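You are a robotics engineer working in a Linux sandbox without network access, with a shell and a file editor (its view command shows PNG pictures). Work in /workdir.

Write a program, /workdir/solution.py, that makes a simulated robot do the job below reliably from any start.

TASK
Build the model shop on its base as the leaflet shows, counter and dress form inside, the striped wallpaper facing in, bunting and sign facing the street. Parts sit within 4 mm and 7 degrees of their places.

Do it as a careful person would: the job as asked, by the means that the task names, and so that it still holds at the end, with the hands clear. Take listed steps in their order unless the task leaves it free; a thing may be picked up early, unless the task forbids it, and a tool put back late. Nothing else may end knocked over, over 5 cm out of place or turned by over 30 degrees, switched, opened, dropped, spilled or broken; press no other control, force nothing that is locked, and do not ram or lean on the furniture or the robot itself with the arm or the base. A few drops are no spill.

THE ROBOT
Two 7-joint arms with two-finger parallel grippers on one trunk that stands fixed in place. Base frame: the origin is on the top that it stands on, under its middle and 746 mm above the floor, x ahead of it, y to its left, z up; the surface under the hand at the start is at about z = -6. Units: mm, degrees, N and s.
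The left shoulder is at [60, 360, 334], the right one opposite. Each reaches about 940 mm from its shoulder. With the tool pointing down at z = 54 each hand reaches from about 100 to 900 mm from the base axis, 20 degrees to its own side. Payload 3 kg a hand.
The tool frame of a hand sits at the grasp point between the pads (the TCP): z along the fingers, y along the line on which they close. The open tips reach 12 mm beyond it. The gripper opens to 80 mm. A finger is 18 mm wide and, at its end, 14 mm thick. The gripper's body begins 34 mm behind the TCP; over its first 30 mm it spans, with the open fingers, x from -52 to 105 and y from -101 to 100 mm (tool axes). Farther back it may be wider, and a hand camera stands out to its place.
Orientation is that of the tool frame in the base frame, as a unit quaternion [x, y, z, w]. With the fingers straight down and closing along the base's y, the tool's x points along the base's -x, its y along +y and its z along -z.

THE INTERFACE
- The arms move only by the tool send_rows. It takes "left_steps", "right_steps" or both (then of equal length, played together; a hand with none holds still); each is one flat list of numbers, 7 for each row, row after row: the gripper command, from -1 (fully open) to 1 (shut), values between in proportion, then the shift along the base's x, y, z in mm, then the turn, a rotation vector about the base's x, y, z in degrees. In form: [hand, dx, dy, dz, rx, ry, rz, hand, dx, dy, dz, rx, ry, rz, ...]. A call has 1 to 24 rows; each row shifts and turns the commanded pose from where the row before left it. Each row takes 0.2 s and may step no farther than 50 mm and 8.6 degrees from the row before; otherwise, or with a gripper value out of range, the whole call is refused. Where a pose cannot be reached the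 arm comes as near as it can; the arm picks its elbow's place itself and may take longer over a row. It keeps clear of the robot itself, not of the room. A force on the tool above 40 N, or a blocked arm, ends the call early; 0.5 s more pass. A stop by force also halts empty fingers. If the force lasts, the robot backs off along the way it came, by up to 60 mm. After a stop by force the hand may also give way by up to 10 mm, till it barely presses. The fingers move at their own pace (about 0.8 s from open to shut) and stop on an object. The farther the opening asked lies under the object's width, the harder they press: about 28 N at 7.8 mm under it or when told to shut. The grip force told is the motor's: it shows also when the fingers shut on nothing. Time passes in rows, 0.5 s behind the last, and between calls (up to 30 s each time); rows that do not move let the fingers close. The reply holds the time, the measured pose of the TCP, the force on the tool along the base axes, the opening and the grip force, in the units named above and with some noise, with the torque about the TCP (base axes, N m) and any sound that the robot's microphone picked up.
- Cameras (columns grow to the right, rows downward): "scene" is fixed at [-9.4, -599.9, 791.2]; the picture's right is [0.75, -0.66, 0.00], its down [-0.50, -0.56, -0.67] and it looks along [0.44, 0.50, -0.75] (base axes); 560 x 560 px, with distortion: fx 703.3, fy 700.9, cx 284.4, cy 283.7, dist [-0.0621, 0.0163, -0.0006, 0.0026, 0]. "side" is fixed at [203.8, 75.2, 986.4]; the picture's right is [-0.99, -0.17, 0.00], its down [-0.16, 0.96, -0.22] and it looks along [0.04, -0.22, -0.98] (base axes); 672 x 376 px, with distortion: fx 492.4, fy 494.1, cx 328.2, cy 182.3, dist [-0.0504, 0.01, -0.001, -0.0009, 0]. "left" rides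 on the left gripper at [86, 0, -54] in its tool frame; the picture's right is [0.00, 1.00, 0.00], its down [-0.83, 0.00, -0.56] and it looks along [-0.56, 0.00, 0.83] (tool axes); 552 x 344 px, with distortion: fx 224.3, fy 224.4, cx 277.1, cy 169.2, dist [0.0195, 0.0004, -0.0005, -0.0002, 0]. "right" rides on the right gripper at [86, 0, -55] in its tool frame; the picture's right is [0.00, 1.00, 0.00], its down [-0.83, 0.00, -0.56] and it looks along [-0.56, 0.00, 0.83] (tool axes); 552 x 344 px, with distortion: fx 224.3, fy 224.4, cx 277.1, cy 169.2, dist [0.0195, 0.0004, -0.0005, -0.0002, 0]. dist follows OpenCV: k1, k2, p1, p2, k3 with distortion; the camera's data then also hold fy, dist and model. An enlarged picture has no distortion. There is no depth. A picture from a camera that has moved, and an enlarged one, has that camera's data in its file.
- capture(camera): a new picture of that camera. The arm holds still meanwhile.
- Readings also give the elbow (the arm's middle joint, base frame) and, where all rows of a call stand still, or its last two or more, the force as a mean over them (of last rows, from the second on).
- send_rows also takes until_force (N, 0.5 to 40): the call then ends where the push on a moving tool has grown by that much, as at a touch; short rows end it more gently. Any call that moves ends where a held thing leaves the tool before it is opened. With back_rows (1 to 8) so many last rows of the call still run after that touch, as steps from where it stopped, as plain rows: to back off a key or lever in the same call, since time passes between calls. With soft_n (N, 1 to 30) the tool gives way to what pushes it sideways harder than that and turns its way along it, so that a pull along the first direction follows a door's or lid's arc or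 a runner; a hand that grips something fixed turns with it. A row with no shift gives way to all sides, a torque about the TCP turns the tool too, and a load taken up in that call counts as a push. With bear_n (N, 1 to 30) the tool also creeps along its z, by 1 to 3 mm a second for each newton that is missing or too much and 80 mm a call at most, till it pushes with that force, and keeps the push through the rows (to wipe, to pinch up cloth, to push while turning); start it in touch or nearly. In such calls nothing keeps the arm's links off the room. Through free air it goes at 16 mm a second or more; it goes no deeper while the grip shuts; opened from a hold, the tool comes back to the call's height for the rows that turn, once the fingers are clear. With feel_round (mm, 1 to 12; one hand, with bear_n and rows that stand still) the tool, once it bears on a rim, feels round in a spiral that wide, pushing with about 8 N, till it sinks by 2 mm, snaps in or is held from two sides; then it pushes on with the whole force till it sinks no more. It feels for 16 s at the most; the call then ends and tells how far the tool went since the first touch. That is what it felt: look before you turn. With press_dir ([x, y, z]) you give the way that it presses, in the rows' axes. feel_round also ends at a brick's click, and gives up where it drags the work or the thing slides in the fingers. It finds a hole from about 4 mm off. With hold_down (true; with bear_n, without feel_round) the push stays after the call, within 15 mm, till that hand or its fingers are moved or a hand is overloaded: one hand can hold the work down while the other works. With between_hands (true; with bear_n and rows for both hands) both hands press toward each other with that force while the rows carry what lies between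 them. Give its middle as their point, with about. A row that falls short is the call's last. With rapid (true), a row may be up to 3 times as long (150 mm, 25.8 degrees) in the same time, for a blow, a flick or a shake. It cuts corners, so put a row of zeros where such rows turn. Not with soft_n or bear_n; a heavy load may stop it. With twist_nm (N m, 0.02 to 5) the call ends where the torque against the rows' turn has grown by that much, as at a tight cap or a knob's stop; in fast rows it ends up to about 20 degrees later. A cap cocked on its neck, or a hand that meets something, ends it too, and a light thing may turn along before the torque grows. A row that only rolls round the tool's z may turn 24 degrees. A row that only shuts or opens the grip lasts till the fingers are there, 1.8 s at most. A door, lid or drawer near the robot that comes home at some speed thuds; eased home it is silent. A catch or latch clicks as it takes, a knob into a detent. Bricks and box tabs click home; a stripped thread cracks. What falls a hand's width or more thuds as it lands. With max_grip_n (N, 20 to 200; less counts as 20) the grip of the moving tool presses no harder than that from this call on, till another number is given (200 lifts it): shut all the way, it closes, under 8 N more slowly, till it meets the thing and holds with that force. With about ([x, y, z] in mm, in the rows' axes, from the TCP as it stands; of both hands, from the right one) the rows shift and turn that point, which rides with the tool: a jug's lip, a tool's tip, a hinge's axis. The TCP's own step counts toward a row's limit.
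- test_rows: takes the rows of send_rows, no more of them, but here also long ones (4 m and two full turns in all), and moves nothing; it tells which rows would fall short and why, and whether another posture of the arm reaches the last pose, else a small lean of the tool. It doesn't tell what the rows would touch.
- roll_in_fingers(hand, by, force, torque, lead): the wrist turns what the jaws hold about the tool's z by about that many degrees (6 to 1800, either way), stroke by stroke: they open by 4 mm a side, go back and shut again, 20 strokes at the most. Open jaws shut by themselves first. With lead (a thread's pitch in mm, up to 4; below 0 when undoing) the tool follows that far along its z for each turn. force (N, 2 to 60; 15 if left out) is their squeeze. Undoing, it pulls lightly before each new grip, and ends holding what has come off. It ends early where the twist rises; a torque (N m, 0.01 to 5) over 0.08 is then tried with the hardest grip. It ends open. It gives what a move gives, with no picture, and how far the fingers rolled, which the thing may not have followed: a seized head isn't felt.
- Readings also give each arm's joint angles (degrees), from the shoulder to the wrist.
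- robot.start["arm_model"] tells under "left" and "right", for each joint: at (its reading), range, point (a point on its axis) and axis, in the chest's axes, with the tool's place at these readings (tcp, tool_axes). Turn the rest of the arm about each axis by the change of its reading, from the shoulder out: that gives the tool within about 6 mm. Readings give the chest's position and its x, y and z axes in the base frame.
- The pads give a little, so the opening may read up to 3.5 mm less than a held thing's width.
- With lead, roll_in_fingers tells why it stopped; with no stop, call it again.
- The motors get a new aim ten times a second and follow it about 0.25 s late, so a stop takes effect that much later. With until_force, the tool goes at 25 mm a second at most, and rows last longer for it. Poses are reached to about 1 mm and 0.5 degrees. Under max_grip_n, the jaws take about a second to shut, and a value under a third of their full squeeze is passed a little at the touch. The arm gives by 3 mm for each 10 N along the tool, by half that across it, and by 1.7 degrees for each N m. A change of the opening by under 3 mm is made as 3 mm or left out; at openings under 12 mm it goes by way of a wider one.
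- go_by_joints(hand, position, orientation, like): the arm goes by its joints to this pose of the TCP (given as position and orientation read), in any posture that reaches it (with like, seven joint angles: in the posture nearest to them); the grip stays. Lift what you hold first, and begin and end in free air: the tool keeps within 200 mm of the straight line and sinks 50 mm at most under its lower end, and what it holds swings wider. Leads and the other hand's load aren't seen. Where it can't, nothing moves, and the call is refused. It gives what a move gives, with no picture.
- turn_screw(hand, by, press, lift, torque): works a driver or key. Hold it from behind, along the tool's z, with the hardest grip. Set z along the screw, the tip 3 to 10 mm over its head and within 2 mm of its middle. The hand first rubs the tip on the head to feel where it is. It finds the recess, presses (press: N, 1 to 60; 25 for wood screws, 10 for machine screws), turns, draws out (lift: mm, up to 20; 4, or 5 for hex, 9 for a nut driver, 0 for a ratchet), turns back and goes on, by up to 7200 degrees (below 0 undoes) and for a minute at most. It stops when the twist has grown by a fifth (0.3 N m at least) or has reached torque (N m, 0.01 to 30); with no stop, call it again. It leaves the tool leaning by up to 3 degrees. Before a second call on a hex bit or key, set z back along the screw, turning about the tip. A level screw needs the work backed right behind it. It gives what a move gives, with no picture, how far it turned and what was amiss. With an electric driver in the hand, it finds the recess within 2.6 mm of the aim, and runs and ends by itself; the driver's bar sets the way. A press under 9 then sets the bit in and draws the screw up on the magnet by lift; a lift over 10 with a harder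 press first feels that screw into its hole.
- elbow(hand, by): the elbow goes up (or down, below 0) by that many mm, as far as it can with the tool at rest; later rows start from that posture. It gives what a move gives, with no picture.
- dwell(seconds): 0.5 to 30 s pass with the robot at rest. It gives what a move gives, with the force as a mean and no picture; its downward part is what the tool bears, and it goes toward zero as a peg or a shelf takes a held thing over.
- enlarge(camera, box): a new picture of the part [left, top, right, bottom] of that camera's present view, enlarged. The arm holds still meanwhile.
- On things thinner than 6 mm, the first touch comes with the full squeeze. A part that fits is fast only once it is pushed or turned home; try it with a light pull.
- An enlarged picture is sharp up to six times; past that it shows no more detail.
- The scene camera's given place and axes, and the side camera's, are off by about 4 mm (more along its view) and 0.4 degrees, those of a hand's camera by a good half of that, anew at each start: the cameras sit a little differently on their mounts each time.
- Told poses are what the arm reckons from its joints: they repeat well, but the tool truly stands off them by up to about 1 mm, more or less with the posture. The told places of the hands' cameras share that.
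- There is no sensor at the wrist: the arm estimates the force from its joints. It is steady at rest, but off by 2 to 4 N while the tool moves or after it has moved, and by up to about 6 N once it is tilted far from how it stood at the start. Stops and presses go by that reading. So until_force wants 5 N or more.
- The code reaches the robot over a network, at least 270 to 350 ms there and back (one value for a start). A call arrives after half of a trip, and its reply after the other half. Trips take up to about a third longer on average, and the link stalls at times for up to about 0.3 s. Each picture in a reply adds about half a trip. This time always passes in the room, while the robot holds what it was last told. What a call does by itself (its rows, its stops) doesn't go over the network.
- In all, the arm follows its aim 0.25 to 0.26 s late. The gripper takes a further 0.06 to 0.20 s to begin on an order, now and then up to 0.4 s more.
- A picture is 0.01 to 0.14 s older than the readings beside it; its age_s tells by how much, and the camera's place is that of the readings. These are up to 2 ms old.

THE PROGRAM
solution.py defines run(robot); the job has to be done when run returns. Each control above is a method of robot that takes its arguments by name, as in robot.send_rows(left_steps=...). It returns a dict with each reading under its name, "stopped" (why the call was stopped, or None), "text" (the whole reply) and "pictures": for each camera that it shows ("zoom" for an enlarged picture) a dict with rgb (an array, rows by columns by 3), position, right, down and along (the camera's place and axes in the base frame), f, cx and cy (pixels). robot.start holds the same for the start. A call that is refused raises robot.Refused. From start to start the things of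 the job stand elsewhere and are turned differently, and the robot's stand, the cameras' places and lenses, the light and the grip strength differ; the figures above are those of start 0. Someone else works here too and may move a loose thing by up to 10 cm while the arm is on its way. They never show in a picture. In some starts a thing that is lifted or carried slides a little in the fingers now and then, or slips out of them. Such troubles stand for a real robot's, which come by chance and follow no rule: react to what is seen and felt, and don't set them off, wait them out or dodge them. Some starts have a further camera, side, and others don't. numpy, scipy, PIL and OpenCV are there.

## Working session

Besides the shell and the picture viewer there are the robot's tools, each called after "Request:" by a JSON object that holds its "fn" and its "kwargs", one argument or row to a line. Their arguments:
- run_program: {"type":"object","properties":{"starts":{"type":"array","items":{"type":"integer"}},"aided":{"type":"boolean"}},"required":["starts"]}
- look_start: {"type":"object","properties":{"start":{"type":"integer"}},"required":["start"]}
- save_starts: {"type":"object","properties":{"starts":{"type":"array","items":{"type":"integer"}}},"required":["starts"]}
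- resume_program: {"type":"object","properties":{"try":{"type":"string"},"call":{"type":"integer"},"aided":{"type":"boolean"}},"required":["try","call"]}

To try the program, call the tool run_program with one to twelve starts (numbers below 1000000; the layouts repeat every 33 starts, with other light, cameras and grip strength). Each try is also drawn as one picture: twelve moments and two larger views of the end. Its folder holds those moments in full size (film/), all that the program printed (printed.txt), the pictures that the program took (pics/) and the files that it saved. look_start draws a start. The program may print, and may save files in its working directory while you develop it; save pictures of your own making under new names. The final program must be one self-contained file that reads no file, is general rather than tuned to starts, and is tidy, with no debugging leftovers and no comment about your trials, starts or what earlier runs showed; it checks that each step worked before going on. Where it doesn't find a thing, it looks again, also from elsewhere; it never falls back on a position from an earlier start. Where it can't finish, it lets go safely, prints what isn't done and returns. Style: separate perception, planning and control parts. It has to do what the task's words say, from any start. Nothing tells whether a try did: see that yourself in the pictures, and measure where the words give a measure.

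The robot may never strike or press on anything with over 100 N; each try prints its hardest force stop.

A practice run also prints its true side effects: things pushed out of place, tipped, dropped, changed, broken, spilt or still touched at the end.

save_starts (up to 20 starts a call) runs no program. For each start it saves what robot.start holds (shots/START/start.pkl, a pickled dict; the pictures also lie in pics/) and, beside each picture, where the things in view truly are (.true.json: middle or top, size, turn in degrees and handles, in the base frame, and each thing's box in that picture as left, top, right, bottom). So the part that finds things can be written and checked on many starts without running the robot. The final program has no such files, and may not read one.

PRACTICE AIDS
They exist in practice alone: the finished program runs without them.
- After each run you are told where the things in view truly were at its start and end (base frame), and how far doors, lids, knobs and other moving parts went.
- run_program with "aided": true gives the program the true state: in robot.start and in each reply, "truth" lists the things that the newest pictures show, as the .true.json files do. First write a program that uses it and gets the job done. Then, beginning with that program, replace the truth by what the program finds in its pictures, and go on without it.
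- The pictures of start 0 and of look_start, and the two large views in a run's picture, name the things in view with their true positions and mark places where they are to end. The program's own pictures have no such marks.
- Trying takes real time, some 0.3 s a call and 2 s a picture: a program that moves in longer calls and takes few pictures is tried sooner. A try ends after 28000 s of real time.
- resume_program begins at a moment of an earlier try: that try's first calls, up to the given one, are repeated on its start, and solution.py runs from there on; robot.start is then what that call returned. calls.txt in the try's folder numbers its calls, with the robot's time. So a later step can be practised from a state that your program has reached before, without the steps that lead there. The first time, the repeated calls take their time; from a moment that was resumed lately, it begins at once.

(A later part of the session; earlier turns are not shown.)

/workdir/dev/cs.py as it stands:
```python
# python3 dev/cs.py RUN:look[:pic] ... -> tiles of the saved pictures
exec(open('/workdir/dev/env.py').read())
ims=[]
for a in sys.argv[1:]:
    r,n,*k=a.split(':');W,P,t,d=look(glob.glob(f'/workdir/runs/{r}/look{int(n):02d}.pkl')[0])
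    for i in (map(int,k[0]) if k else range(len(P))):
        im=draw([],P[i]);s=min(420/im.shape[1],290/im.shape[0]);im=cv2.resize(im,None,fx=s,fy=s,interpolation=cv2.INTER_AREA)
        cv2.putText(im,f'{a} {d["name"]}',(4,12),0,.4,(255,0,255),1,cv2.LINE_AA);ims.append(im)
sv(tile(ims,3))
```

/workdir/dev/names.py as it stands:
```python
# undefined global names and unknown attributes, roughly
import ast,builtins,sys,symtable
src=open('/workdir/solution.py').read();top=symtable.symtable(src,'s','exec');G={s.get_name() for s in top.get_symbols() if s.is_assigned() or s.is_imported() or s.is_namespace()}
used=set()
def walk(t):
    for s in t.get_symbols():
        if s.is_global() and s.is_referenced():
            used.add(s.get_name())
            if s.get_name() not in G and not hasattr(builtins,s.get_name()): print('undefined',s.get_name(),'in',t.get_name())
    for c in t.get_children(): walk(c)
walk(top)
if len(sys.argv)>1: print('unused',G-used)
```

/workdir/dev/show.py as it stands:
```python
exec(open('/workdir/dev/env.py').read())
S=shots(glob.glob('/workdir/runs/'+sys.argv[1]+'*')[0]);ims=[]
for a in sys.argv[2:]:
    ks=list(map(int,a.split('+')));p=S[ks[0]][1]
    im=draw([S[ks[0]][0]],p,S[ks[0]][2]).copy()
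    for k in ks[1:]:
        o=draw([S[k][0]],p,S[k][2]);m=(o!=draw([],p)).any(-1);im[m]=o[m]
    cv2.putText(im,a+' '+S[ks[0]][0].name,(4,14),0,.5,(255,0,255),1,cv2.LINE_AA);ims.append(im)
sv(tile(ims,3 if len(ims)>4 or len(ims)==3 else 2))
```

```bash
cd /workdir; for s in 69 70 72 74; do echo "# $s"; python3 dev/lg.py "042_start$s" | grep -v "^ CAL\|^#" | grep -P "(E:.*E:.*E:)|slide|NOWAY|GAVE|UNREA|does not|\{|LOST.*LOST|no hand|no free|met some" | sed 's/ REF//g' | cut -c1-300; done
```

```text
# 69
1886 window left 1.7 L0.0: ^1908 <LETGO> <window LOST> w29 c30 E:wind 0.83 t1 c31 E:wind 0.58 t4 (88,182,-6 t1) c32 E:wind 0.58 t6 (131,174,-3 t1) c33 E:wind 0.69 t2 f-0.40 f+0.01
2267 gate left 1.1 L0.0: ^2282 <LETGO> <gate LOST> w36 c37 E:gate 0.61 t90 (192,145,43 t0) c38 E:gate 0.58 t11 (-107,-163,-6 t0) c39 E:gate 0.92 t1 f-0.00 f+0.16
3264 slide middle pot [ 83.7 -32.9 ] 0.0: w56 c57 E:midd 0.96 t83 <middle pot does not slide>
# 70
1300 rescue left wall left 7.8 75.8 [23. -6. 47.]: [074_lef 0.13/169 (0,1,3 t81)] <left wall LOST> <GAVEUP left wall>
# 72
958 left wall right 1.2 L0.0: ^973 <LETGO> <left wall LOST> w17 c18 E:left 0.72 t1 c19 E:left 0.66 t15 (-139,133,19 t1) c20 E:left 0.54 t5 (5,-5,-7 t1) c21 E:left 0.77 t1 a22 c23 E:left 0.55 t97 (68,-345,37 t0) c24 E:left 0.66 t17 (33,-419,3 t0) c25 E:left 0.62 t16 (32,-430,-4 t0) c26 E:left 0.57 t8
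1348 right wall left 2.7 L12.0: ^1370 <LETGO> <right wall LOST> w29 c30 E:righ 0.72 t0 (1,-0,-5 t0) c31 E:righ 0.43 t58 (-14,132,18 t1) c32 E:righ 0.47 t50 (-17,101,16 t1) c33 E:righ 0.50 t32 (-22,80,-5 t1) a34 c35 E:righ 0.70 t0 c36 E:righ 0.51 t0 (0,-228,-8 t1) c37 E:righ 0.53 t0 (4,-233,-5 t1) c3
# 74
1790 window right 1 L29.9: [143_bas 0.12/122 (-42,-18,-0 t0)] <base LOST> w23 c24 c25 E:base 0.19 t0 (117,91,-0 t0) c26 E:base 0.15 t0 (60,121,-0 t0) c27 E:base 0.19 t0 (106,94,-0 t0) a28 c29 E:base 0.27 t0 (-247,359,-0 t0) c30 E:base 0.13 t0 (17,89,-0 t0) c31 E:base 0.18 t0 (-190,341,-0 t0) c32 E:b
```

```bash
cd /workdir && python3 dev/lg.py "042_start70" all | awk '$1>850 && $1<1400' | sed 's/ REF//g' | cut -c1-300;  python3 dev/lg.py "042_start74" all | awk '$1>1500' | sed 's/ REF//g' | cut -c1-200; awk '$1>1740 && $1<1800' runs/042_start74/log.txt | cut -c1-200; grep -n "above 40\|40 N" runs/042_start69/log.txt | cut -c1-200;  python3 dev/cs.py 042_start74:22 042_start74:23 042_start72:18
```

```text
853 rescue long wall left 5.8 4.3 [-77. 0. 83.]: ^879
883 long wall left 0.3 L18.4: p-0
906 left wall left 1.4 L0.0: ^921 <LETGO> <left wall LOST> w13 c14 E:left 0.99 t90 f+0.00 f+0.01
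1008 rescue left wall left 8.5 75.8 [25. -5. 47.]: [065_lef 0.28/175] <left wall LOST> w15 c16 E:left 0.95 t90 f+0.01 f+0.00
1095 rescue left wall right 7.5 75.8 [24. -6. 47.]: [068_lef 0.13/143 (2,2,2 t84)] <left wall LOST> w17 c18 E:left 0.96 t89 f+0.00 f+0.00
1196 rescue left wall right 7.8 75.8 [24. -6. 47.]: [071_lef 0.21/144 (0,2,3 t81)] <left wall LOST> w19 c20 E:left 0.97 t90 f+0.00 f+0.01
1300 rescue left wall left 7.8 75.8 [23. -6. 47.]: [074_lef 0.13/169 (0,1,3 t81)] <left wall LOST> <GAVEUP left wall>
1319 right wall left 1.3 L0.0: ^1338 <LETGO> <right wall LOST> w22 c23 E:righ 0.93 t0 f+0.23
 c3 E:left 1.01 t3
1606 slide window [-119.9 -3.0] 0.0: w21 c22 E:wind 1.04 t90 f-0.01 f-0.00
1723 rescue window left 6.9 67.6 [46. 12. 42.]: ^1737
1741 handover window right 6.0:
1790 window right 1 L29.9: [143_bas 0.12/122 (-42,-18,-0 t0)] <base LOST> w23 c24 c25 E:base 0.19 t0 (117,91,-0 t0) c26 E:base 0.15 t0 (60,121,-0 t0) c27 E:base 0.19 t0 (106,94,-0 t0) a28 c29 E:base 0
2489 window right 0.7 L29.9 to rack: p7 p-1
  1741 ==== handover window right 6.081
  1757   fit 136_window 0.71/335 [-0.09  0.31 -0.3   0.05  0.06  0.19  0.22  0.07  0.06 -0.02 -0.18  0.15] true-est [-0.  -0.2  0.3] tilt 90
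  1757   fit 137_window 0.71/335 [-0.09  0.31 -0.3   0.05  0.06  0.19  0.22  0.07  0.06 -0.02 -0.18  0.15] true-est [-0.  -0.2  0.3] tilt 90
  1757   fit 138_window 0.71/335 [-0.09  0.31 -0.3   0.05  0.06  0.19  0.22  0.07  0.06 -0.02 -0.18  0.15] true-est [-0.  -0.2  0.3] tilt 90
  1757 inspected 0.714 [ 0.2  -0.19 -0.22] [-0.06 -0.05  0.19]
  1775   fit 139_window 0.84/64 [-0.01 -0.14  0.22  0.02  0.14  0.21] true-est [-0.2 -0.6 -0.9] tilt 90
  1778   fit 140_window 0.87/64 [-0.01 -0.14 -0.16 -0.07  0.01 -0.27] true-est [-0.2 -0.5 -0.8] tilt 90
  1781   fit 141_window 0.89/81 [ 0.03 -0.22  0.11 -0.05 -0.01 -0.18] true-est [-0.2 -0.6 -0.9] tilt 90
  1785 shut 3.8 3.865 [-0.4  1.  -1.5]
  1790 ==== window right 1.074 lean 29.973 to base
544:  3297   REPLY send_rows ['stops so far: 1, the hardest at 40 N', 'stopped in row 2 (left hand): the force on the tool passed its limit at 40 N (the readings are from after the stop); the commande
553:  3387   REPLY send_rows ['stops so far: 1, the hardest at 40 N', 'stopped in row 9 (right hand): the f']
564:  3505   REPLY send_rows ['stops so far: 1, the hardest at 40 N', 'stopped in row 10 (left hand): the f']
591:  3682   REPLY send_rows ['stops so far: 1, the hardest at 40 N', 'stopped in row 8 (left hand): the fo']
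606:  3725   REPLY send_rows ['stops so far: 1, the hardest at 40 N', 'stopped in row 7 (left hand): the fo']
610:  3738   REPLY send_rows ['stops so far: 1, the hardest at 40 N', 'stopped in row 8 (left hand): the fo']
```

View /workdir/tmp/m.png

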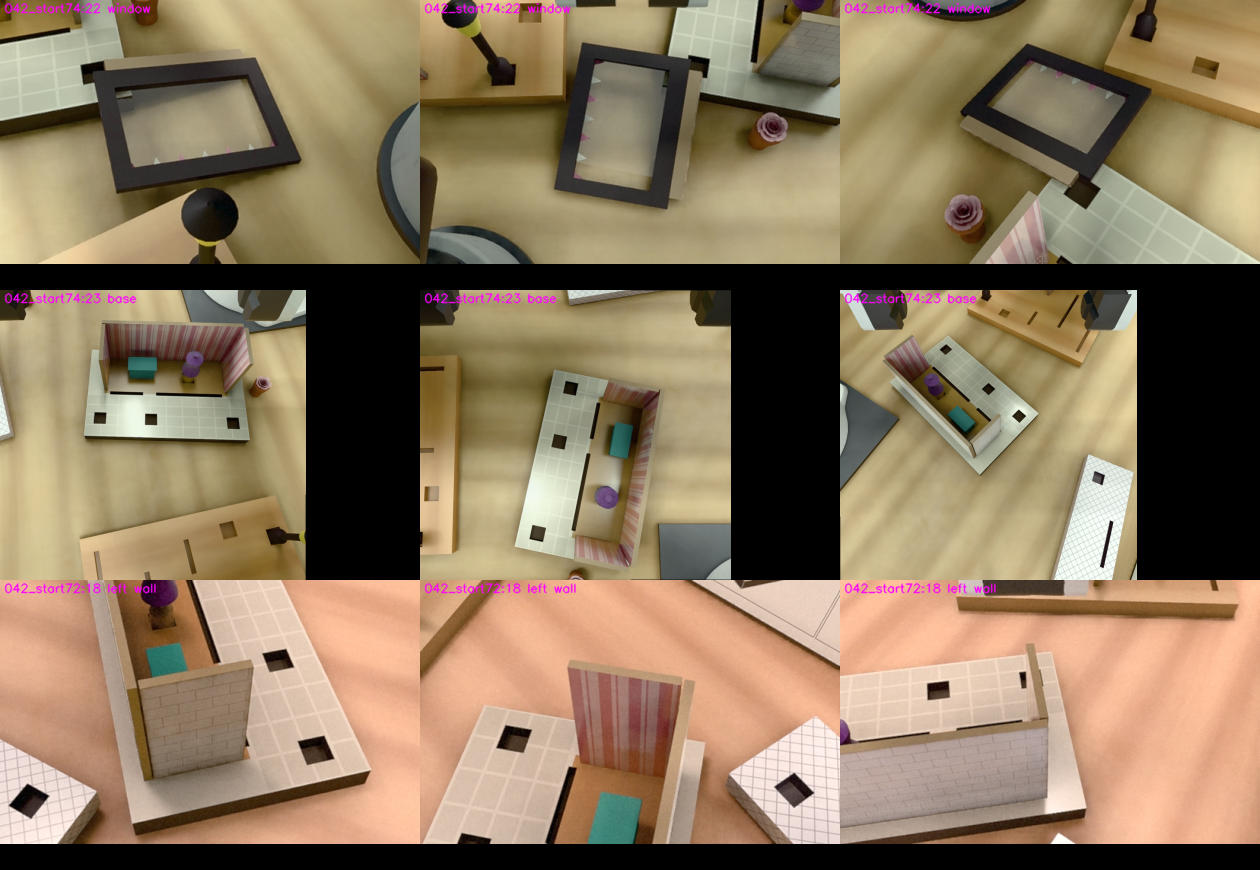

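```bash
cd /workdir && awk '$1>1000 && $1<1135' runs/042_start70/log.txt | cut -c1-160; awk '$1>3200 && $1<3310' runs/042_start69/log.txt | cut -c1-420; python3 dev/show.py 042_start70 63 64 65 66 67 68
```

```text
  1008   face left wall 1.0 0.004
  1008   face left wall 1.0 0.005
  1008 ==== rescue left wall left 8.581 75.806 [25. -5. 47.]
  1012   fit 063_left_wall 0.80/100 [-0.65 -0.03 -1.02  0.04 -0.01  0.07] true-est [-0.5  0.9  1.2] tilt 90
  1015   fit 064_left_wall 0.73/200 [-0.02 -0.05 -1.42  0.05 -0.03  0.03] true-est [-0.5  0.9  1.6] tilt 90
  1018   fit 065_left_wall 0.28/175 [ 0.86  0.04 -0.32 -0.01  0.01 -0.06] true-est [-0.3  2.9  0.5] tilt 86
  1018 TROUBLE the left wall is not where it was
  1041   saved 15 wide
  1076   saved 16 close
  1076 examined left wall 0.949 89.601 [0.4 0.8 0.2] tilt 90
  1095   face left wall 1.0 0.005
  1095   face left wall 1.0 0.004
  1095 ==== rescue left wall right 7.591 75.806 [24. -6. 47.]
  1108   fit 066_left_wall 0.77/100 [ 0.1   0.53 -0.81  0.02  0.02 -0.21] true-est [0.3 0.4 1. ] tilt 90
  1111   fit 067_left_wall 0.71/190 [-0.02 -0.21 -0.06  0.08  0.01 -0.16] true-est [0.4 0.7 0.3] tilt 90
  1114   fit 068_left_wall 0.13/143 [-0.2  -0.08  0.06  0.05 -0.01 -0.02] true-est [1.6 1.8 2.1] tilt 84 !!! tool [-2.8 -0.7 -1.5]
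  1114 TROUBLE the left wall is not where it was
  3204   fit 202_middle_pot 0.63/122 [ 0.36 -0.53 -0.35  0.11 -0.08  0.  ] true-est [ 0.1 -1.4 -0.5] tilt 0
  3204   fit 203_base 0.96/68 [-0.09 -0.24  0.47 -0.    0.   -0.01] true-est [ 0.9  0.1 -0.3] tilt 0
  3207 LETGO
  3210 TROUBLE the middle pot is not where it was
  3230   saved 54 wide
  3258 GO off 10.042 None [ 39.   3.  24. 147.  -3.  30.  42.] [28.7, 3.6, 33.5, 147.2, -3.8, 29.8, 43.1]
  3264   saved 55 close
  3264 examined middle pot 0.94 84.0 [0.9 0.5 0.7] tilt 84
  3264 ==== slide middle pot [ 83.77 -32.9 ] 0.0
  3283   fit 204_middle_pot 0.67/136 [ 0.13 -0.09  0.19  0.02  0.02 -0.28] true-est [0.7 0.5 0.5] tilt 84
  3286   fit 205_middle_pot 0.62/260 [0.21 0.28 0.99 0.04 0.03 0.08] true-est [ 0.5  0.2 -0.3] tilt 84
  3289   fit 206_middle_pot 0.60/185 [-0.42 -0.51 -0.06  0.02  0.02 -0.12] true-est [0.9 0.7 0.7] tilt 84
  3293   REPLY send_rows ['stopped in row 8 (left hand): the fo']
  3297   REPLY send_rows ['stops so far: 1, the hardest at 40 N', 'stopped in row 2 (left hand): the force on the tool passed its limit at 40 N (the readings are from after the stop); the commanded pose is now the measured one']
```

View /workdir/tmp/m.png

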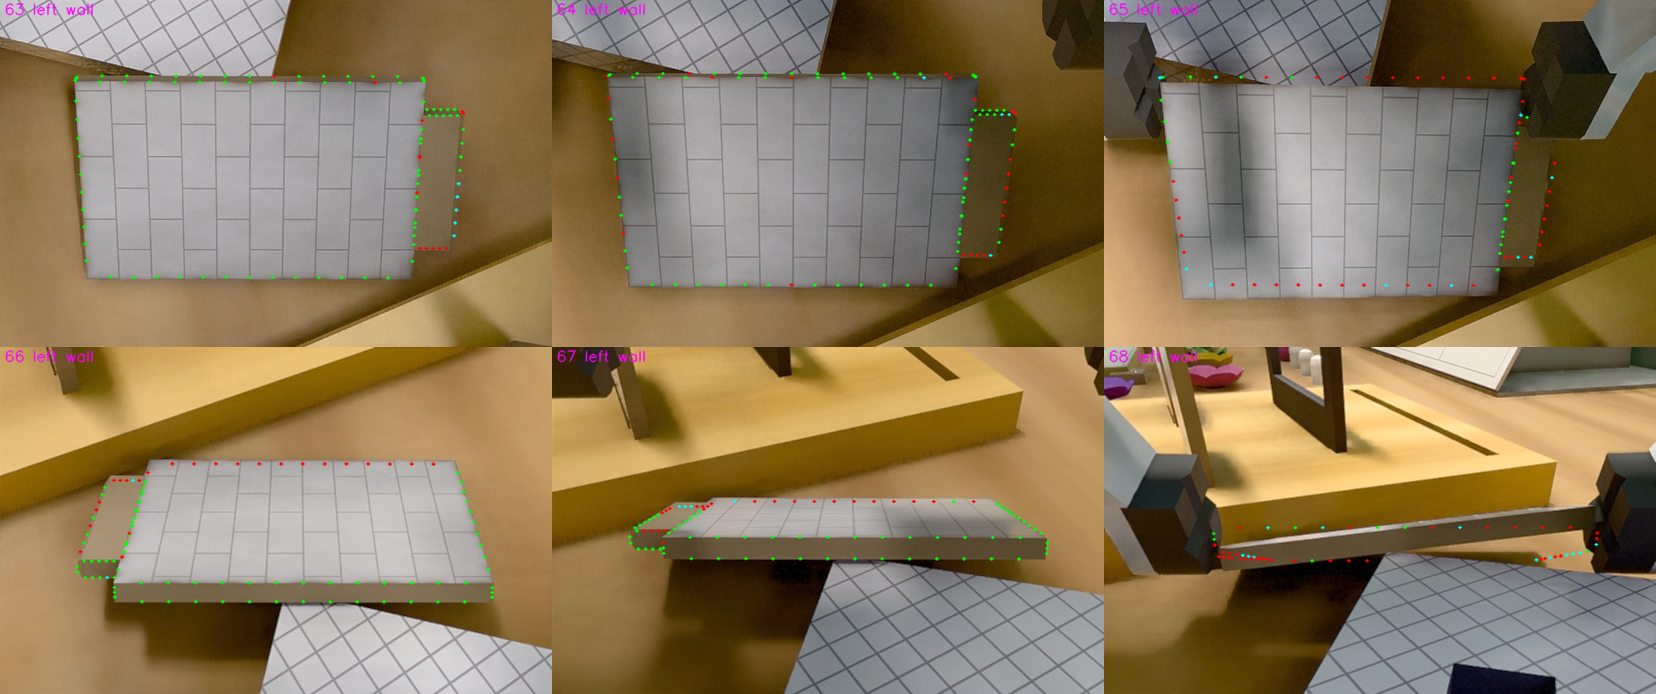

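```bash
cd /workdir && ls && ls dev dev/src && wc -l dev/src/* && cat dev/b.sh dev/mk.py dev/ed.py
```

```text
dev
pics
runs
shots
solution.py
start0
tmp
dev:
b.sh
ba2.py
ba_base.py
base.py
bench.py
bench.sh
bench2.py
cases.pkl
cases.py
cl.py
cs.py
e_build.py
e_drop.py
e_fine.py
e_probe.py
e_probe2.py
e_probe3.py
e_profile.py
e_survey.py
e_truth.py
e_two.py
e_wig.py
ed.py
env.py
ex.py
feas.py
feas.sh
feas2.py
geo.py
kin0.py
lg.py
lg.sh
lib.py
lk.py
mem.sh
mk.py
mont.py
names.py
pics.py
plot.py
plotlay.py
pushes.py
show.py
src
src_bak32
src_bak41
src_old1
sv.py
t_find.py
truths.py
tw.py
why.py

dev/src:
00_head.py
10_kit.py
20_world.py
30_picture.py
32_edges.py
34_find.py
36_table.py
40_kin.py
45_space.py
50_plan.py
60_rig.py
65_motion.py
70_eyes.py
75_hands.py
80_job.py
   140 dev/src/00_head.py
   175 dev/src/10_kit.py
   162 dev/src/20_world.py
    55 dev/src/30_picture.py
   245 dev/src/32_edges.py
   277 dev/src/34_find.py
    56 dev/src/36_table.py
    92 dev/src/40_kin.py
   145 dev/src/45_space.py
   434 dev/src/50_plan.py
   148 dev/src/60_rig.py
    69 dev/src/65_motion.py
   265 dev/src/70_eyes.py
   219 dev/src/75_hands.py
   174 dev/src/80_job.py
  2656 total
cd /workdir;python3 dev/mk.py dev/tw.py $* && sed -i 's/^ATTEMPTS = 10/ATTEMPTS = 5/' solution.py; python3 dev/names.py
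# python3 dev/mk.py exp.py  -> solution.py = src + tw + exp ; no args -> clean
import sys,re;sys.path.insert(0,'/workdir/dev')
from lib import source
s=source()
if len(sys.argv)==1:
    s=''.join(l for l in s.splitlines(True) if not l.rstrip().endswith('#DBG'))
    s=re.sub(r'\n+(# =====+\n# )',r'\n\n\n\1',s);s=re.sub(r'\n{4,}','\n\n\n',s).rstrip()+'\n'
for f in sys.argv[1:]: s+='\n'+open(f).read()
compile(s,'s','exec');open('/workdir/solution.py','w').write(s)
def sub(f,*pairs):
    import glob
    f=glob.glob('/workdir/dev/'+(f if f.endswith('.py') else 'src/'+f+'*.py'))[0];s=open(f).read()
    for a,b in zip(pairs[::2],pairs[1::2]):
        assert a in s,(f,a);s=s.replace(a,b)
    open(f,'w').write(s)
def between(f,a,b,new):
    import glob
    f=glob.glob('/workdir/dev/'+(f if f.endswith('.py') else 'src/'+f+'*.py'))[0];s=open(f).read()
    i=s.index(a);j=len(s) if b is None else s.index(b,i);open(f,'w').write(s[:i]+new+s[j:])
```

```bash
cd /workdir && cat dev/src/00_head* dev/src/10_kit* dev/src/20_world*
```

```text
"""Builds the model shop on its base, step by step as the leaflet shows.

Sections: geometry, the kit, perception, planning, control, the job.
Lengths are in mm, angles in degrees, poses are 4 x 4 matrices.
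"""
import copy
import itertools
from contextlib import suppress
from dataclasses import dataclass, replace
from functools import cache, cached_property

import cv2
import numpy as np
from numpy.linalg import inv as inverse
from scipy import ndimage
from scipy.spatial.transform import Rotation

# =============================================================================
# Geometry
# =============================================================================

UP = np.array([0.0, 0.0, 1.0])


def pose(x=0.0, y=0.0, z=0.0, rx=0.0, ry=0.0, rz=0.0):
    """Pose from a shift and a rotation vector."""
    T = np.eye(4)
    T[:3, :3] = cv2.Rodrigues(np.radians([rx, ry, rz]))[0]
    T[:3, 3] = x, y, z
    return T


def apply(T, points):
    return np.asarray(points, float) @ T[:3, :3].T + T[:3, 3]


def shifted(T, by):
    out = T.copy()
    out[:3, 3] += by
    return out


def slid(T, x, y, turn):
    """The pose after a shift and a turn on the level."""
    return pose(*(T[:3, 3] + (x, y, 0)), rz=turn) @ shifted(T, -T[:3, 3])


def turn_between(A, B):
    """Rotation vector, in the outer frame, that turns pose A into pose B."""
    return Rotation.from_matrix(B[:3, :3] @ A[:3, :3].T).as_rotvec(degrees=True)


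def yaw_of(T):
    return np.degrees(np.arctan2(T[1, 0], T[0, 0]))


def angle_between(a, b):
    return np.degrees(np.arccos(np.clip(unit(a) @ unit(b), -1, 1)))


def norm(v):
    return np.linalg.norm(v, axis=-1)


def unit(v):
    v = np.asarray(v, float)
    return v / np.maximum(norm(v), 1e-9)[..., None]


def dot(a, b):
    return np.einsum("...i,...i->...", a, b)


def first(items):
    return items[0]


def wrap(angle, period=360.0):
    return (angle + period / 2) % period - period / 2


@dataclass
class Boxes:
    """Blocks, given by the poses of their middles and their half sizes."""
    poses: np.ndarray
    halves: np.ndarray

    @staticmethod
    def spanning(*spans):
        """Blocks from (x0, x1, y0, y1, z0, z1)."""
        ends = np.reshape(spans, (-1, 3, 2)).astype(float)
        poses = np.tile(np.eye(4), (len(ends), 1, 1))
        poses[:, :3, 3] = ends.mean(2)
        return Boxes(poses, np.ptp(ends, axis=2) / 2)

    def __add__(self, other):
        return Boxes(np.concatenate([self.poses, other.poses]), np.concatenate([self.halves, other.halves]))

    def __getitem__(self, chosen):
        return Boxes(self.poses[chosen], self.halves[chosen])

    def moved(self, T):
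        return Boxes(T @ self.poses, self.halves)

    def corners(self, spare=0.0):
        offsets = (self.halves[:, None] + spare) * list(itertools.product((-1, 1), repeat=3))
        return (offsets @ self.poses[:, :3, :3].swapaxes(1, 2) + self.poses[:, None, :3, 3]).reshape(-1, 3)

    def local(self, points):
        """Points in the frame of each block: (..., block, 3)."""
        turns, middles = self.poses[:, :3, :3], self.poses[:, :3, 3]
        return np.tensordot(points, turns, (-1, 1)) - np.einsum("bi,bij->bj", middles, turns)

    def distances(self, points):
        return norm(np.maximum(np.abs(self.local(points)) - self.halves, 0))

    def gaps(self, poses, halves):
        """Least distance from these blocks to each of the given ones; below 0 where they overlap."""
        bound = self.distances(poses[:, :3, 3]) - norm(halves)[:, None]
        theirs, mine = np.nonzero(bound < 40)
        back = self.poses[mine, :3, :3].transpose(0, 2, 1)
        turn = back @ poses[theirs, :3, :3]
        offset = dot(back, (poses[theirs, :3, 3] - self.poses[mine, :3, 3])[:, None])
        own, other = np.broadcast_to(np.eye(3), turn.shape), turn.transpose(0, 2, 1)
        crossed = np.cross(own[:, :, None], other[:, None] + 1e-6).reshape(-1, 9, 3)
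        axes = unit(np.concatenate([own, other, crossed], 1))
        apart = (np.abs(dot(axes, offset[:, None])) - dot(np.abs(axes), self.halves[mine, None])
                 - dot(np.abs(axes @ turn), halves[theirs, None]))
        bound[theirs, mine] = np.maximum(bound[theirs, mine], apart.max(1))
        return bound.min(1, initial=1e3)

    def hide(self, eye, points, pad=0.0):
        """Which of the points these blocks, grown by pad, hide from the eye."""
        start, ends, halves = self.local(eye), self.local(points), self.halves + pad
        with np.errstate(divide="ignore", invalid="ignore"):
            a, b = (-halves - start) / (ends - start), (halves - start) / (ends - start)
        enter, leave = np.minimum(a, b).max(-1), np.maximum(a, b).min(-1)
        return ((enter < leave) & (enter < 1) & (enter > 0)).any(-1)


# =============================================================================
# The kit, at its nominal size
# =============================================================================

TAB = 8.5
HOLE_DEPTH = 9.0
WALL_HEIGHT = 70.0
BASE_HEIGHT = 14.0
RACK_HEIGHT = 14.0


class Shape:
    """A solid of stacked rings: circles (radius, z) or rectangles (half length, half width, z).

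    holes are the dark rectangles (x, y, length, width) in its top; hue is that of its paint, in degrees.
    """

    def __init__(self, profile, holes=(), hue=None):
        self.round = len(profile[0]) == 2
        if self.round:
            angles = np.radians(np.arange(0, 360, 15))
            ring = np.c_[np.cos(angles), np.sin(angles)]
            profile = [(r, r, z) for r, z in profile]
        else:
            ring = np.array([(1, 1), (-1, 1), (-1, -1), (1, -1)])
        self.profile, self.holes, self.hue = np.array(profile, float), holes, hue
        self.rings = np.array([np.c_[ring * (hx, hy), np.full(len(ring), z)] for hx, hy, z in profile])
        self.bottom, self.top = self.profile[[0, -1], 2]
        self.half = self.profile[:, :2].max(0)
        self.flat = self.half[1] < 3


def panel(length, tab_length, height=WALL_HEIGHT):
    tab, half = tab_length / 2, length / 2
    return Shape([(tab, 1.8, 0), (tab, 1.8, TAB), (half, 2, TAB), (half, 2, TAB + height)])


BASE = Shape([(95, 58, -BASE_HEIGHT), (95, 58, 0)], holes=[
    (0, 47, 136, 4), (-73, 22, 4, 30), (73, 22, 4, 30), (-48, -3, 40, 4), (28, -3, 80, 4),
    (-30, 26, 30, 16), (28, 20, 14, 14), (-78, -36, 14, 14), (-18, -36, 14, 14), (78, -38, 14, 14)])
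RACK = Shape([(82.5, 105, -RACK_HEIGHT), (82.5, 105, 0)], holes=[
    (0, 90, 136, 4), (0, 45, 80, 4), (-40, 0, 40, 4), (45, 0, 30, 4), (-45, -45, 30, 4), (-35, -90, 50, 4),
    (60, -45, 14, 14), (45, -90, 14, 14)])
ROOF = Shape([(68, 21, 0), (71, 23, 5), (79, 29, 5), (79, 29, 18)], holes=[(-12, -16, 50, 4), (55, 10, 13, 13)])
COUNTER = Shape([(14, 7, 0), (14.9, 7.9, 1), (14.9, 7.9, 27.5), (17, 9, 28.5), (17, 9, 31.5)], hue=172)
CHIMNEY = Shape([(5.5, 5.5, 0), (6.4, 6.4, 1), (6.4, 6.4, 28.5), (8, 8, 29), (8, 8, 32.5)], hue=10)
STAND = Shape([(5.9, 0), (6.9, 1), (6.9, 18), (2.2, 21), (2.2, 41.5), (1, 43.5)], hue=35)
FORM = Shape([(10, 0), (10, 3), (6.5, 14), (9.5, 25), (3, 29), (3, 33)], hue=290)
POT = Shape([(5.9, 0), (6.9, 1), (6.9, 10), (9.4, 24), (5.5, 24.2), (8.6, 28.5), (2.5, 31.8)], hue=8)
LAMP = Shape([(5.9, 0), (6.9, 1), (6.9, 20.5), (2.6, 26.5), (2.6, 65), (4.9, 65), (7.1, 79), (8.3, 79), (0.6, 85.5)])


@dataclass(eq=False)
class Thing:
    """A thing on the table; its frame lies at its foot, that of a board in its top."""
    name: str
    shape: Shape
    pose: np.ndarray = None
    scale: float = 1.0

    def at(self, x=0.0, y=0.0, z=0.0, yaw=0.0):
        """Pose of a place that is given in this thing's nominal measures."""
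        return self.pose @ pose(*np.multiply((x, y, z), self.scale), rz=yaw)

    def box(self):
        (hx, hy), shape = self.shape.half, self.shape
        return Boxes.spanning(self.scale * np.array([-hx, hx, -hy, hy, shape.bottom, shape.top]))

    @property
    def middle(self):
        return apply(self.pose, self.box().poses[0, :3, 3])

    @property
    def tilt(self):
        return angle_between(self.pose[:3, 2], UP)

    @property
    def heading(self):
        """The direction on the table of its length or, where it lies, of its upright."""
        return yaw_of(self.pose @ pose(ry=-90 * (45 < self.tilt < 135)))

    def corners(self, spare=0.0):
        return self.box().moved(self.pose).corners(spare)

    @property
    def placed(self):
        return False

    def vertices(self):
        return apply(self.pose, self.shape.rings.reshape(-1, 3) * self.scale)


@dataclass
class Hold:
    """How a part is held.

    pose: its pose in the tool frame, which began as first; taken: its pose on the table before it was taken up.
    setbacks: how often it has failed to go home from this hold.
    """
    hand: str
    pose: np.ndarray
    width: float
    taken: np.ndarray = None
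    setbacks: int = 0

    def __post_init__(self):
        self.first = self.pose


@dataclass(eq=False)
class Part(Thing):
    """A part of the shop.

    seat: x, y and z of its foot on the thing named in support.
    entry: how deep it goes into that thing, or over it.
    turns: the turns about its upright at which it is seated rightly.
    berth: x, y and z of its foot in the rack, if it has a place there.
    sidestep: how far beside its seat, along y, it comes down past its neighbours.
    pads: (x, z, closing direction, width) of the places where the fingers may take it.
    printed: the side, along y, on which a panel bears its stripes, bunting or letters.
    carrier: the name of the thing that it stands in now.
    """
    support: str = "base"
    seat: tuple = ()
    entry: float = HOLE_DEPTH
    turns: tuple = (0,)
    berth: tuple = None
    sidestep: float = 0.0
    pads: tuple = ()
    printed: int = 0
    carrier: str = None
    hold: Hold = None

    def __post_init__(self):
        if self.berth and self.pose is None:
            self.carrier = "rack"

    @property
    def placed(self):
        return self.carrier == self.support

    @property
    def loose(self):
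        return self.pose is not None and not self.hold and not self.carrier


def kit_parts():
    """The parts in the order of the leaflet's steps."""
    def wall(name, shape, seat, turn, berth, offsets=(0,), z=0.0, **more):
        return Part(name, shape, seat=(*seat, z - TAB), entry=TAB, turns=(turn,), berth=(*berth, -TAB),
                    pads=[(offset, shape.top - 14, 90, 4) for offset in offsets], **more)

    def turned(name, shape, seat, height, width, **more):
        return Part(name, shape, seat=seat, turns=tuple(range(0, 360, 15)),
                    pads=[(0, height, direction, width) for direction in range(0, 180, 15)], **more)

    return [
        Part("counter", COUNTER, seat=(-30, 26, -HOLE_DEPTH), turns=(0, 180),
             pads=[(0, 26, 90, 18), (0, 26, 0, 34), (10, 26, 90, 18), (-10, 26, 90, 18)]),
        turned("stand", STAND, (28, 20, -HOLE_DEPTH), 18, 14),
        turned("dress form", FORM, (0, 0, 30), 25, 18, support="stand", entry=13.5),
        wall("long wall", panel(150, 136), (0, 47), 0, (0, 90), (0, -25, 25), printed=-1),
        wall("left wall", panel(44, 30), (-73, 22), -90, (-45, -45), (0, -10, 10), sidestep=-4, printed=1),
        wall("right wall", panel(44, 30), (73, 22), 90, (45, 0), (0, -10, 10), sidestep=-4, printed=1),
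        wall("window", panel(94, 80), (28, -3), 0, (0, 45), (0, -24, 24), sidestep=-4, printed=-1),
        wall("gate", panel(54, 40), (-48, -3), 0, (-40, 0), (0, -14, 14), sidestep=-5, printed=1),
        Part("roof", ROOF, seat=(0, 22, WALL_HEIGHT - 5), entry=5, pads=[(x, 14, 90, 58) for x in (0, -20, 20)]),
        Part("chimney", CHIMNEY, support="roof", seat=(55, 10, ROOF.top - HOLE_DEPTH), turns=(0, 90, 180, 270),
             pads=[(0, 27, 0, 16), (0, 27, 90, 16)]),
        wall("sign", panel(64, 50, 24), (-12, -16), 0, (-35, -90), (0, -18, 18), ROOF.top, support="roof", printed=-1),
        turned("lamp", LAMP, (78, -38, -HOLE_DEPTH), 78, 16, berth=(45, -90, -HOLE_DEPTH)),
        turned("left pot", POT, (-78, -36, -HOLE_DEPTH), 23.5, 18),
        turned("middle pot", POT, (-18, -36, -HOLE_DEPTH), 23.5, 18),
    ]

CARD_LEAN = 31.0
NEAREST_LEAFLET = 450.0
STRAY_HEIGHT = 18.0
CELL = 5
CELLS = np.moveaxis(np.mgrid[0:700:CELL, -750:450:CELL, 0:1][..., 0], 0, -1).astype(float)
ROBOT_FEET = Boxes.spanning((-100, 160, -460, -260, -20, 0), (-100, 160, 260, 460, -20, 0), (-55, 55, -55, 55, -20, 0))
COLUMNS = Boxes.spanning((-100, 115, -415, -305, 0, 400), (-100, 115, 305, 415, 0, 400), (-60, 20, -30, 30, 0, 400))
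WALLS = Boxes.spanning((800, 900, -1500, 1500, -50, 1500), (150, 900, 500, 900, -50, 1500),
                       (-1000, 150, 522, 900, -50, 1500), (-1000, -260, -1500, 1500, -50, 1500))
WORK_MIDDLE = np.array([350.0, -150.0])


def at_cells(values, points):
    """Of values for the CELLS, those under the points."""
    rows, columns = np.moveaxis(np.int32((points[..., :2] - CELLS[0, 0, :2]) / CELL + 0.5), -1, 0)
    return values[rows.clip(0, len(values) - 1), columns.clip(0, len(values.T) - 1)]


def backdrop(bands):
    """The leaflets, which lean back from their feet at (x, from y, to y), and the walls beyond."""
    boxes = WALLS
    for x, low, high in bands:
        boxes += Boxes.spanning((0, 200, low, high, -50, 315)).moved(pose(x, ry=CARD_LEAN))
    return boxes


def blocks(things):
    """Blocks for those of the things whose poses are known."""
    return sum((thing.box().moved(thing.pose) for thing in things if thing.pose is not None), Boxes.spanning())


@dataclass
class Goal:
    """A place for a part: in the frame of its support or, with none, on the bare table."""
    support: Thing
    place: np.ndarray
    turns: tuple
    entry: float = 0.0
    sidestep: float = 0.0

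    def pose(self, turn=0.0):
        return (self.support.pose if self.support else np.eye(4)) @ self.place @ pose(rz=turn)


class World:
    """What is known of the table and of the things on it.

    strays: blocks for low things that are not of the kit; suspects: blocks for where a missing thing may be.
    room: the bare table round each of the CELLS.
    """

    def __init__(self):
        self.table = -6.0
        self.backdrop = backdrop([(470, -1500, 1500)])
        self.strays = self.suspects = Boxes.spanning()
        self.room = np.full(CELLS.shape[:2], np.inf)
        self.base, self.rack = Thing("base", BASE), Thing("rack", RACK)
        self.parts = kit_parts()
        self.things = {thing.name: thing for thing in [self.base, self.rack, *self.parts]}

    @property
    def mapped(self):
        return np.isfinite(self.room[0, 0])

    def set_scale(self, scale):
        for thing in self.things.values():
            thing.scale = scale

    def seat(self, part):
        """Where the part belongs."""
        return Goal(self.things[part.support], pose(*np.multiply(part.seat, part.scale)), part.turns,
                    part.entry * part.scale, part.sidestep)

    def berth(self, part):
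        return Goal(self.rack, pose(*np.multiply(part.berth, part.scale)),
                    part.turns if part.shape.round else (0, 180), part.entry * part.scale)

    def sockets(self, part):
        goals = [self.seat(part)] + ([self.berth(part)] if part.berth else [])
        return [goal for goal in goals if goal.support.pose is not None]

    def seated_pose(self, part):
        return self.seat(part).pose(part.turns[0])

    def riders(self, thing):
        """The parts that stand in or on this thing."""
        near = [part for part in self.parts if part.carrier == thing.name]
        return near + [rider for part in near for rider in self.riders(part)]

    def board_under(self, thing):
        """The base, rack or roof that a thing stands in, or else the thing itself."""
        while isinstance(thing, Part) and thing.carrier and thing.shape is not ROOF:
            thing = self.things[thing.carrier]
        return thing

    def held(self, hand):
        return next((part for part in self.parts if part.hold and part.hold.hand == hand), None)

    def offset(self, rider, thing):
        """A rider's pose in the frame of the thing; until the rack is found, its riders are as they were packed."""
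        if isinstance(thing, Part):
            return self.seat(rider).place
        return self.berth(rider).place if thing.pose is None else inverse(thing.pose) @ rider.pose

    def move(self, thing, T):
        """Give a thing a new pose, and take its riders along."""
        for part in self.riders(thing):
            part.pose = T @ self.offset(part, thing)
        thing.pose = T

    def lodge(self, part, T):
        """Note that a part was seen at this pose: in one of its sockets, or loose."""
        part.carrier = None
        for goal in self.sockets(part):
            home = min(map(goal.pose, goal.turns), key=lambda home: norm(turn_between(home, T)))
            if norm((home - T)[:3, 3]) < 3 and norm(turn_between(home, T)[:3 - part.shape.round]) < 6:
                part.carrier, T = goal.support.name, goal.pose() if part.shape.round else home
        self.move(part, T)

    def imagined(self):
        """A copy in which things may be moved about."""
        return copy.deepcopy(self, {id(thing.shape): thing.shape for thing in self.things.values()})

    def suspect(self, thing, T):
        """Keep the hands off a place where a thing may stand with its riders."""
        for member in [thing, *self.riders(thing)]:
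            self.suspects += member.box().moved(T if member is thing else T @ self.offset(member, thing))

    def boards(self, without=None):
        return blocks(board for board in (self.base, self.rack) if board is not without)

    def blockers(self, thing):
        """What may hide this thing."""
        return blocks(part for part in self.parts if part is not thing) + self.boards(thing).moved(pose(z=-0.5))

    def floor(self):
        """What the finger tips may come close to."""
        return Boxes.spanning((-1000, 1000, -1500, 1500, self.table - 100, self.table)) + ROBOT_FEET + self.boards()

    def clutter(self, without=()):
        return self.backdrop + self.strays + self.suspects + blocks(part for part in self.parts if part not in without)

    def others(self, thing=None):
        """Blocks for all that is known of the kit, but for this thing and its riders."""
        own = [thing, *self.riders(thing)] if thing else []
        return blocks(other for other in self.things.values() if other not in own)

    def relief(self, thing):
        """For each of the CELLS, the height on which a thing would come to rest there."""
        heights = np.full(CELLS.shape[:2], self.table)
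        for corners in self.others(thing).corners().reshape(-1, 8, 3) if isinstance(thing, Part) else ():
            hull = cv2.convexHull(np.int32(np.round((corners - CELLS[0, 0]) / CELL))[:, 1::-1].copy())
            heights = np.maximum(heights, cv2.fillConvexPoly(heights.copy(), hull, corners[:, 2].max()))
        return heights

    def room_at(self, points):
        return at_cells(self.room, points)

    def headroom(self, points):
        """How high the points stay over the low things that may lie beside the bare table."""
        return points[self.room_at(points) < 15, 2].min(initial=np.inf) - self.table - STRAY_HEIGHT
```

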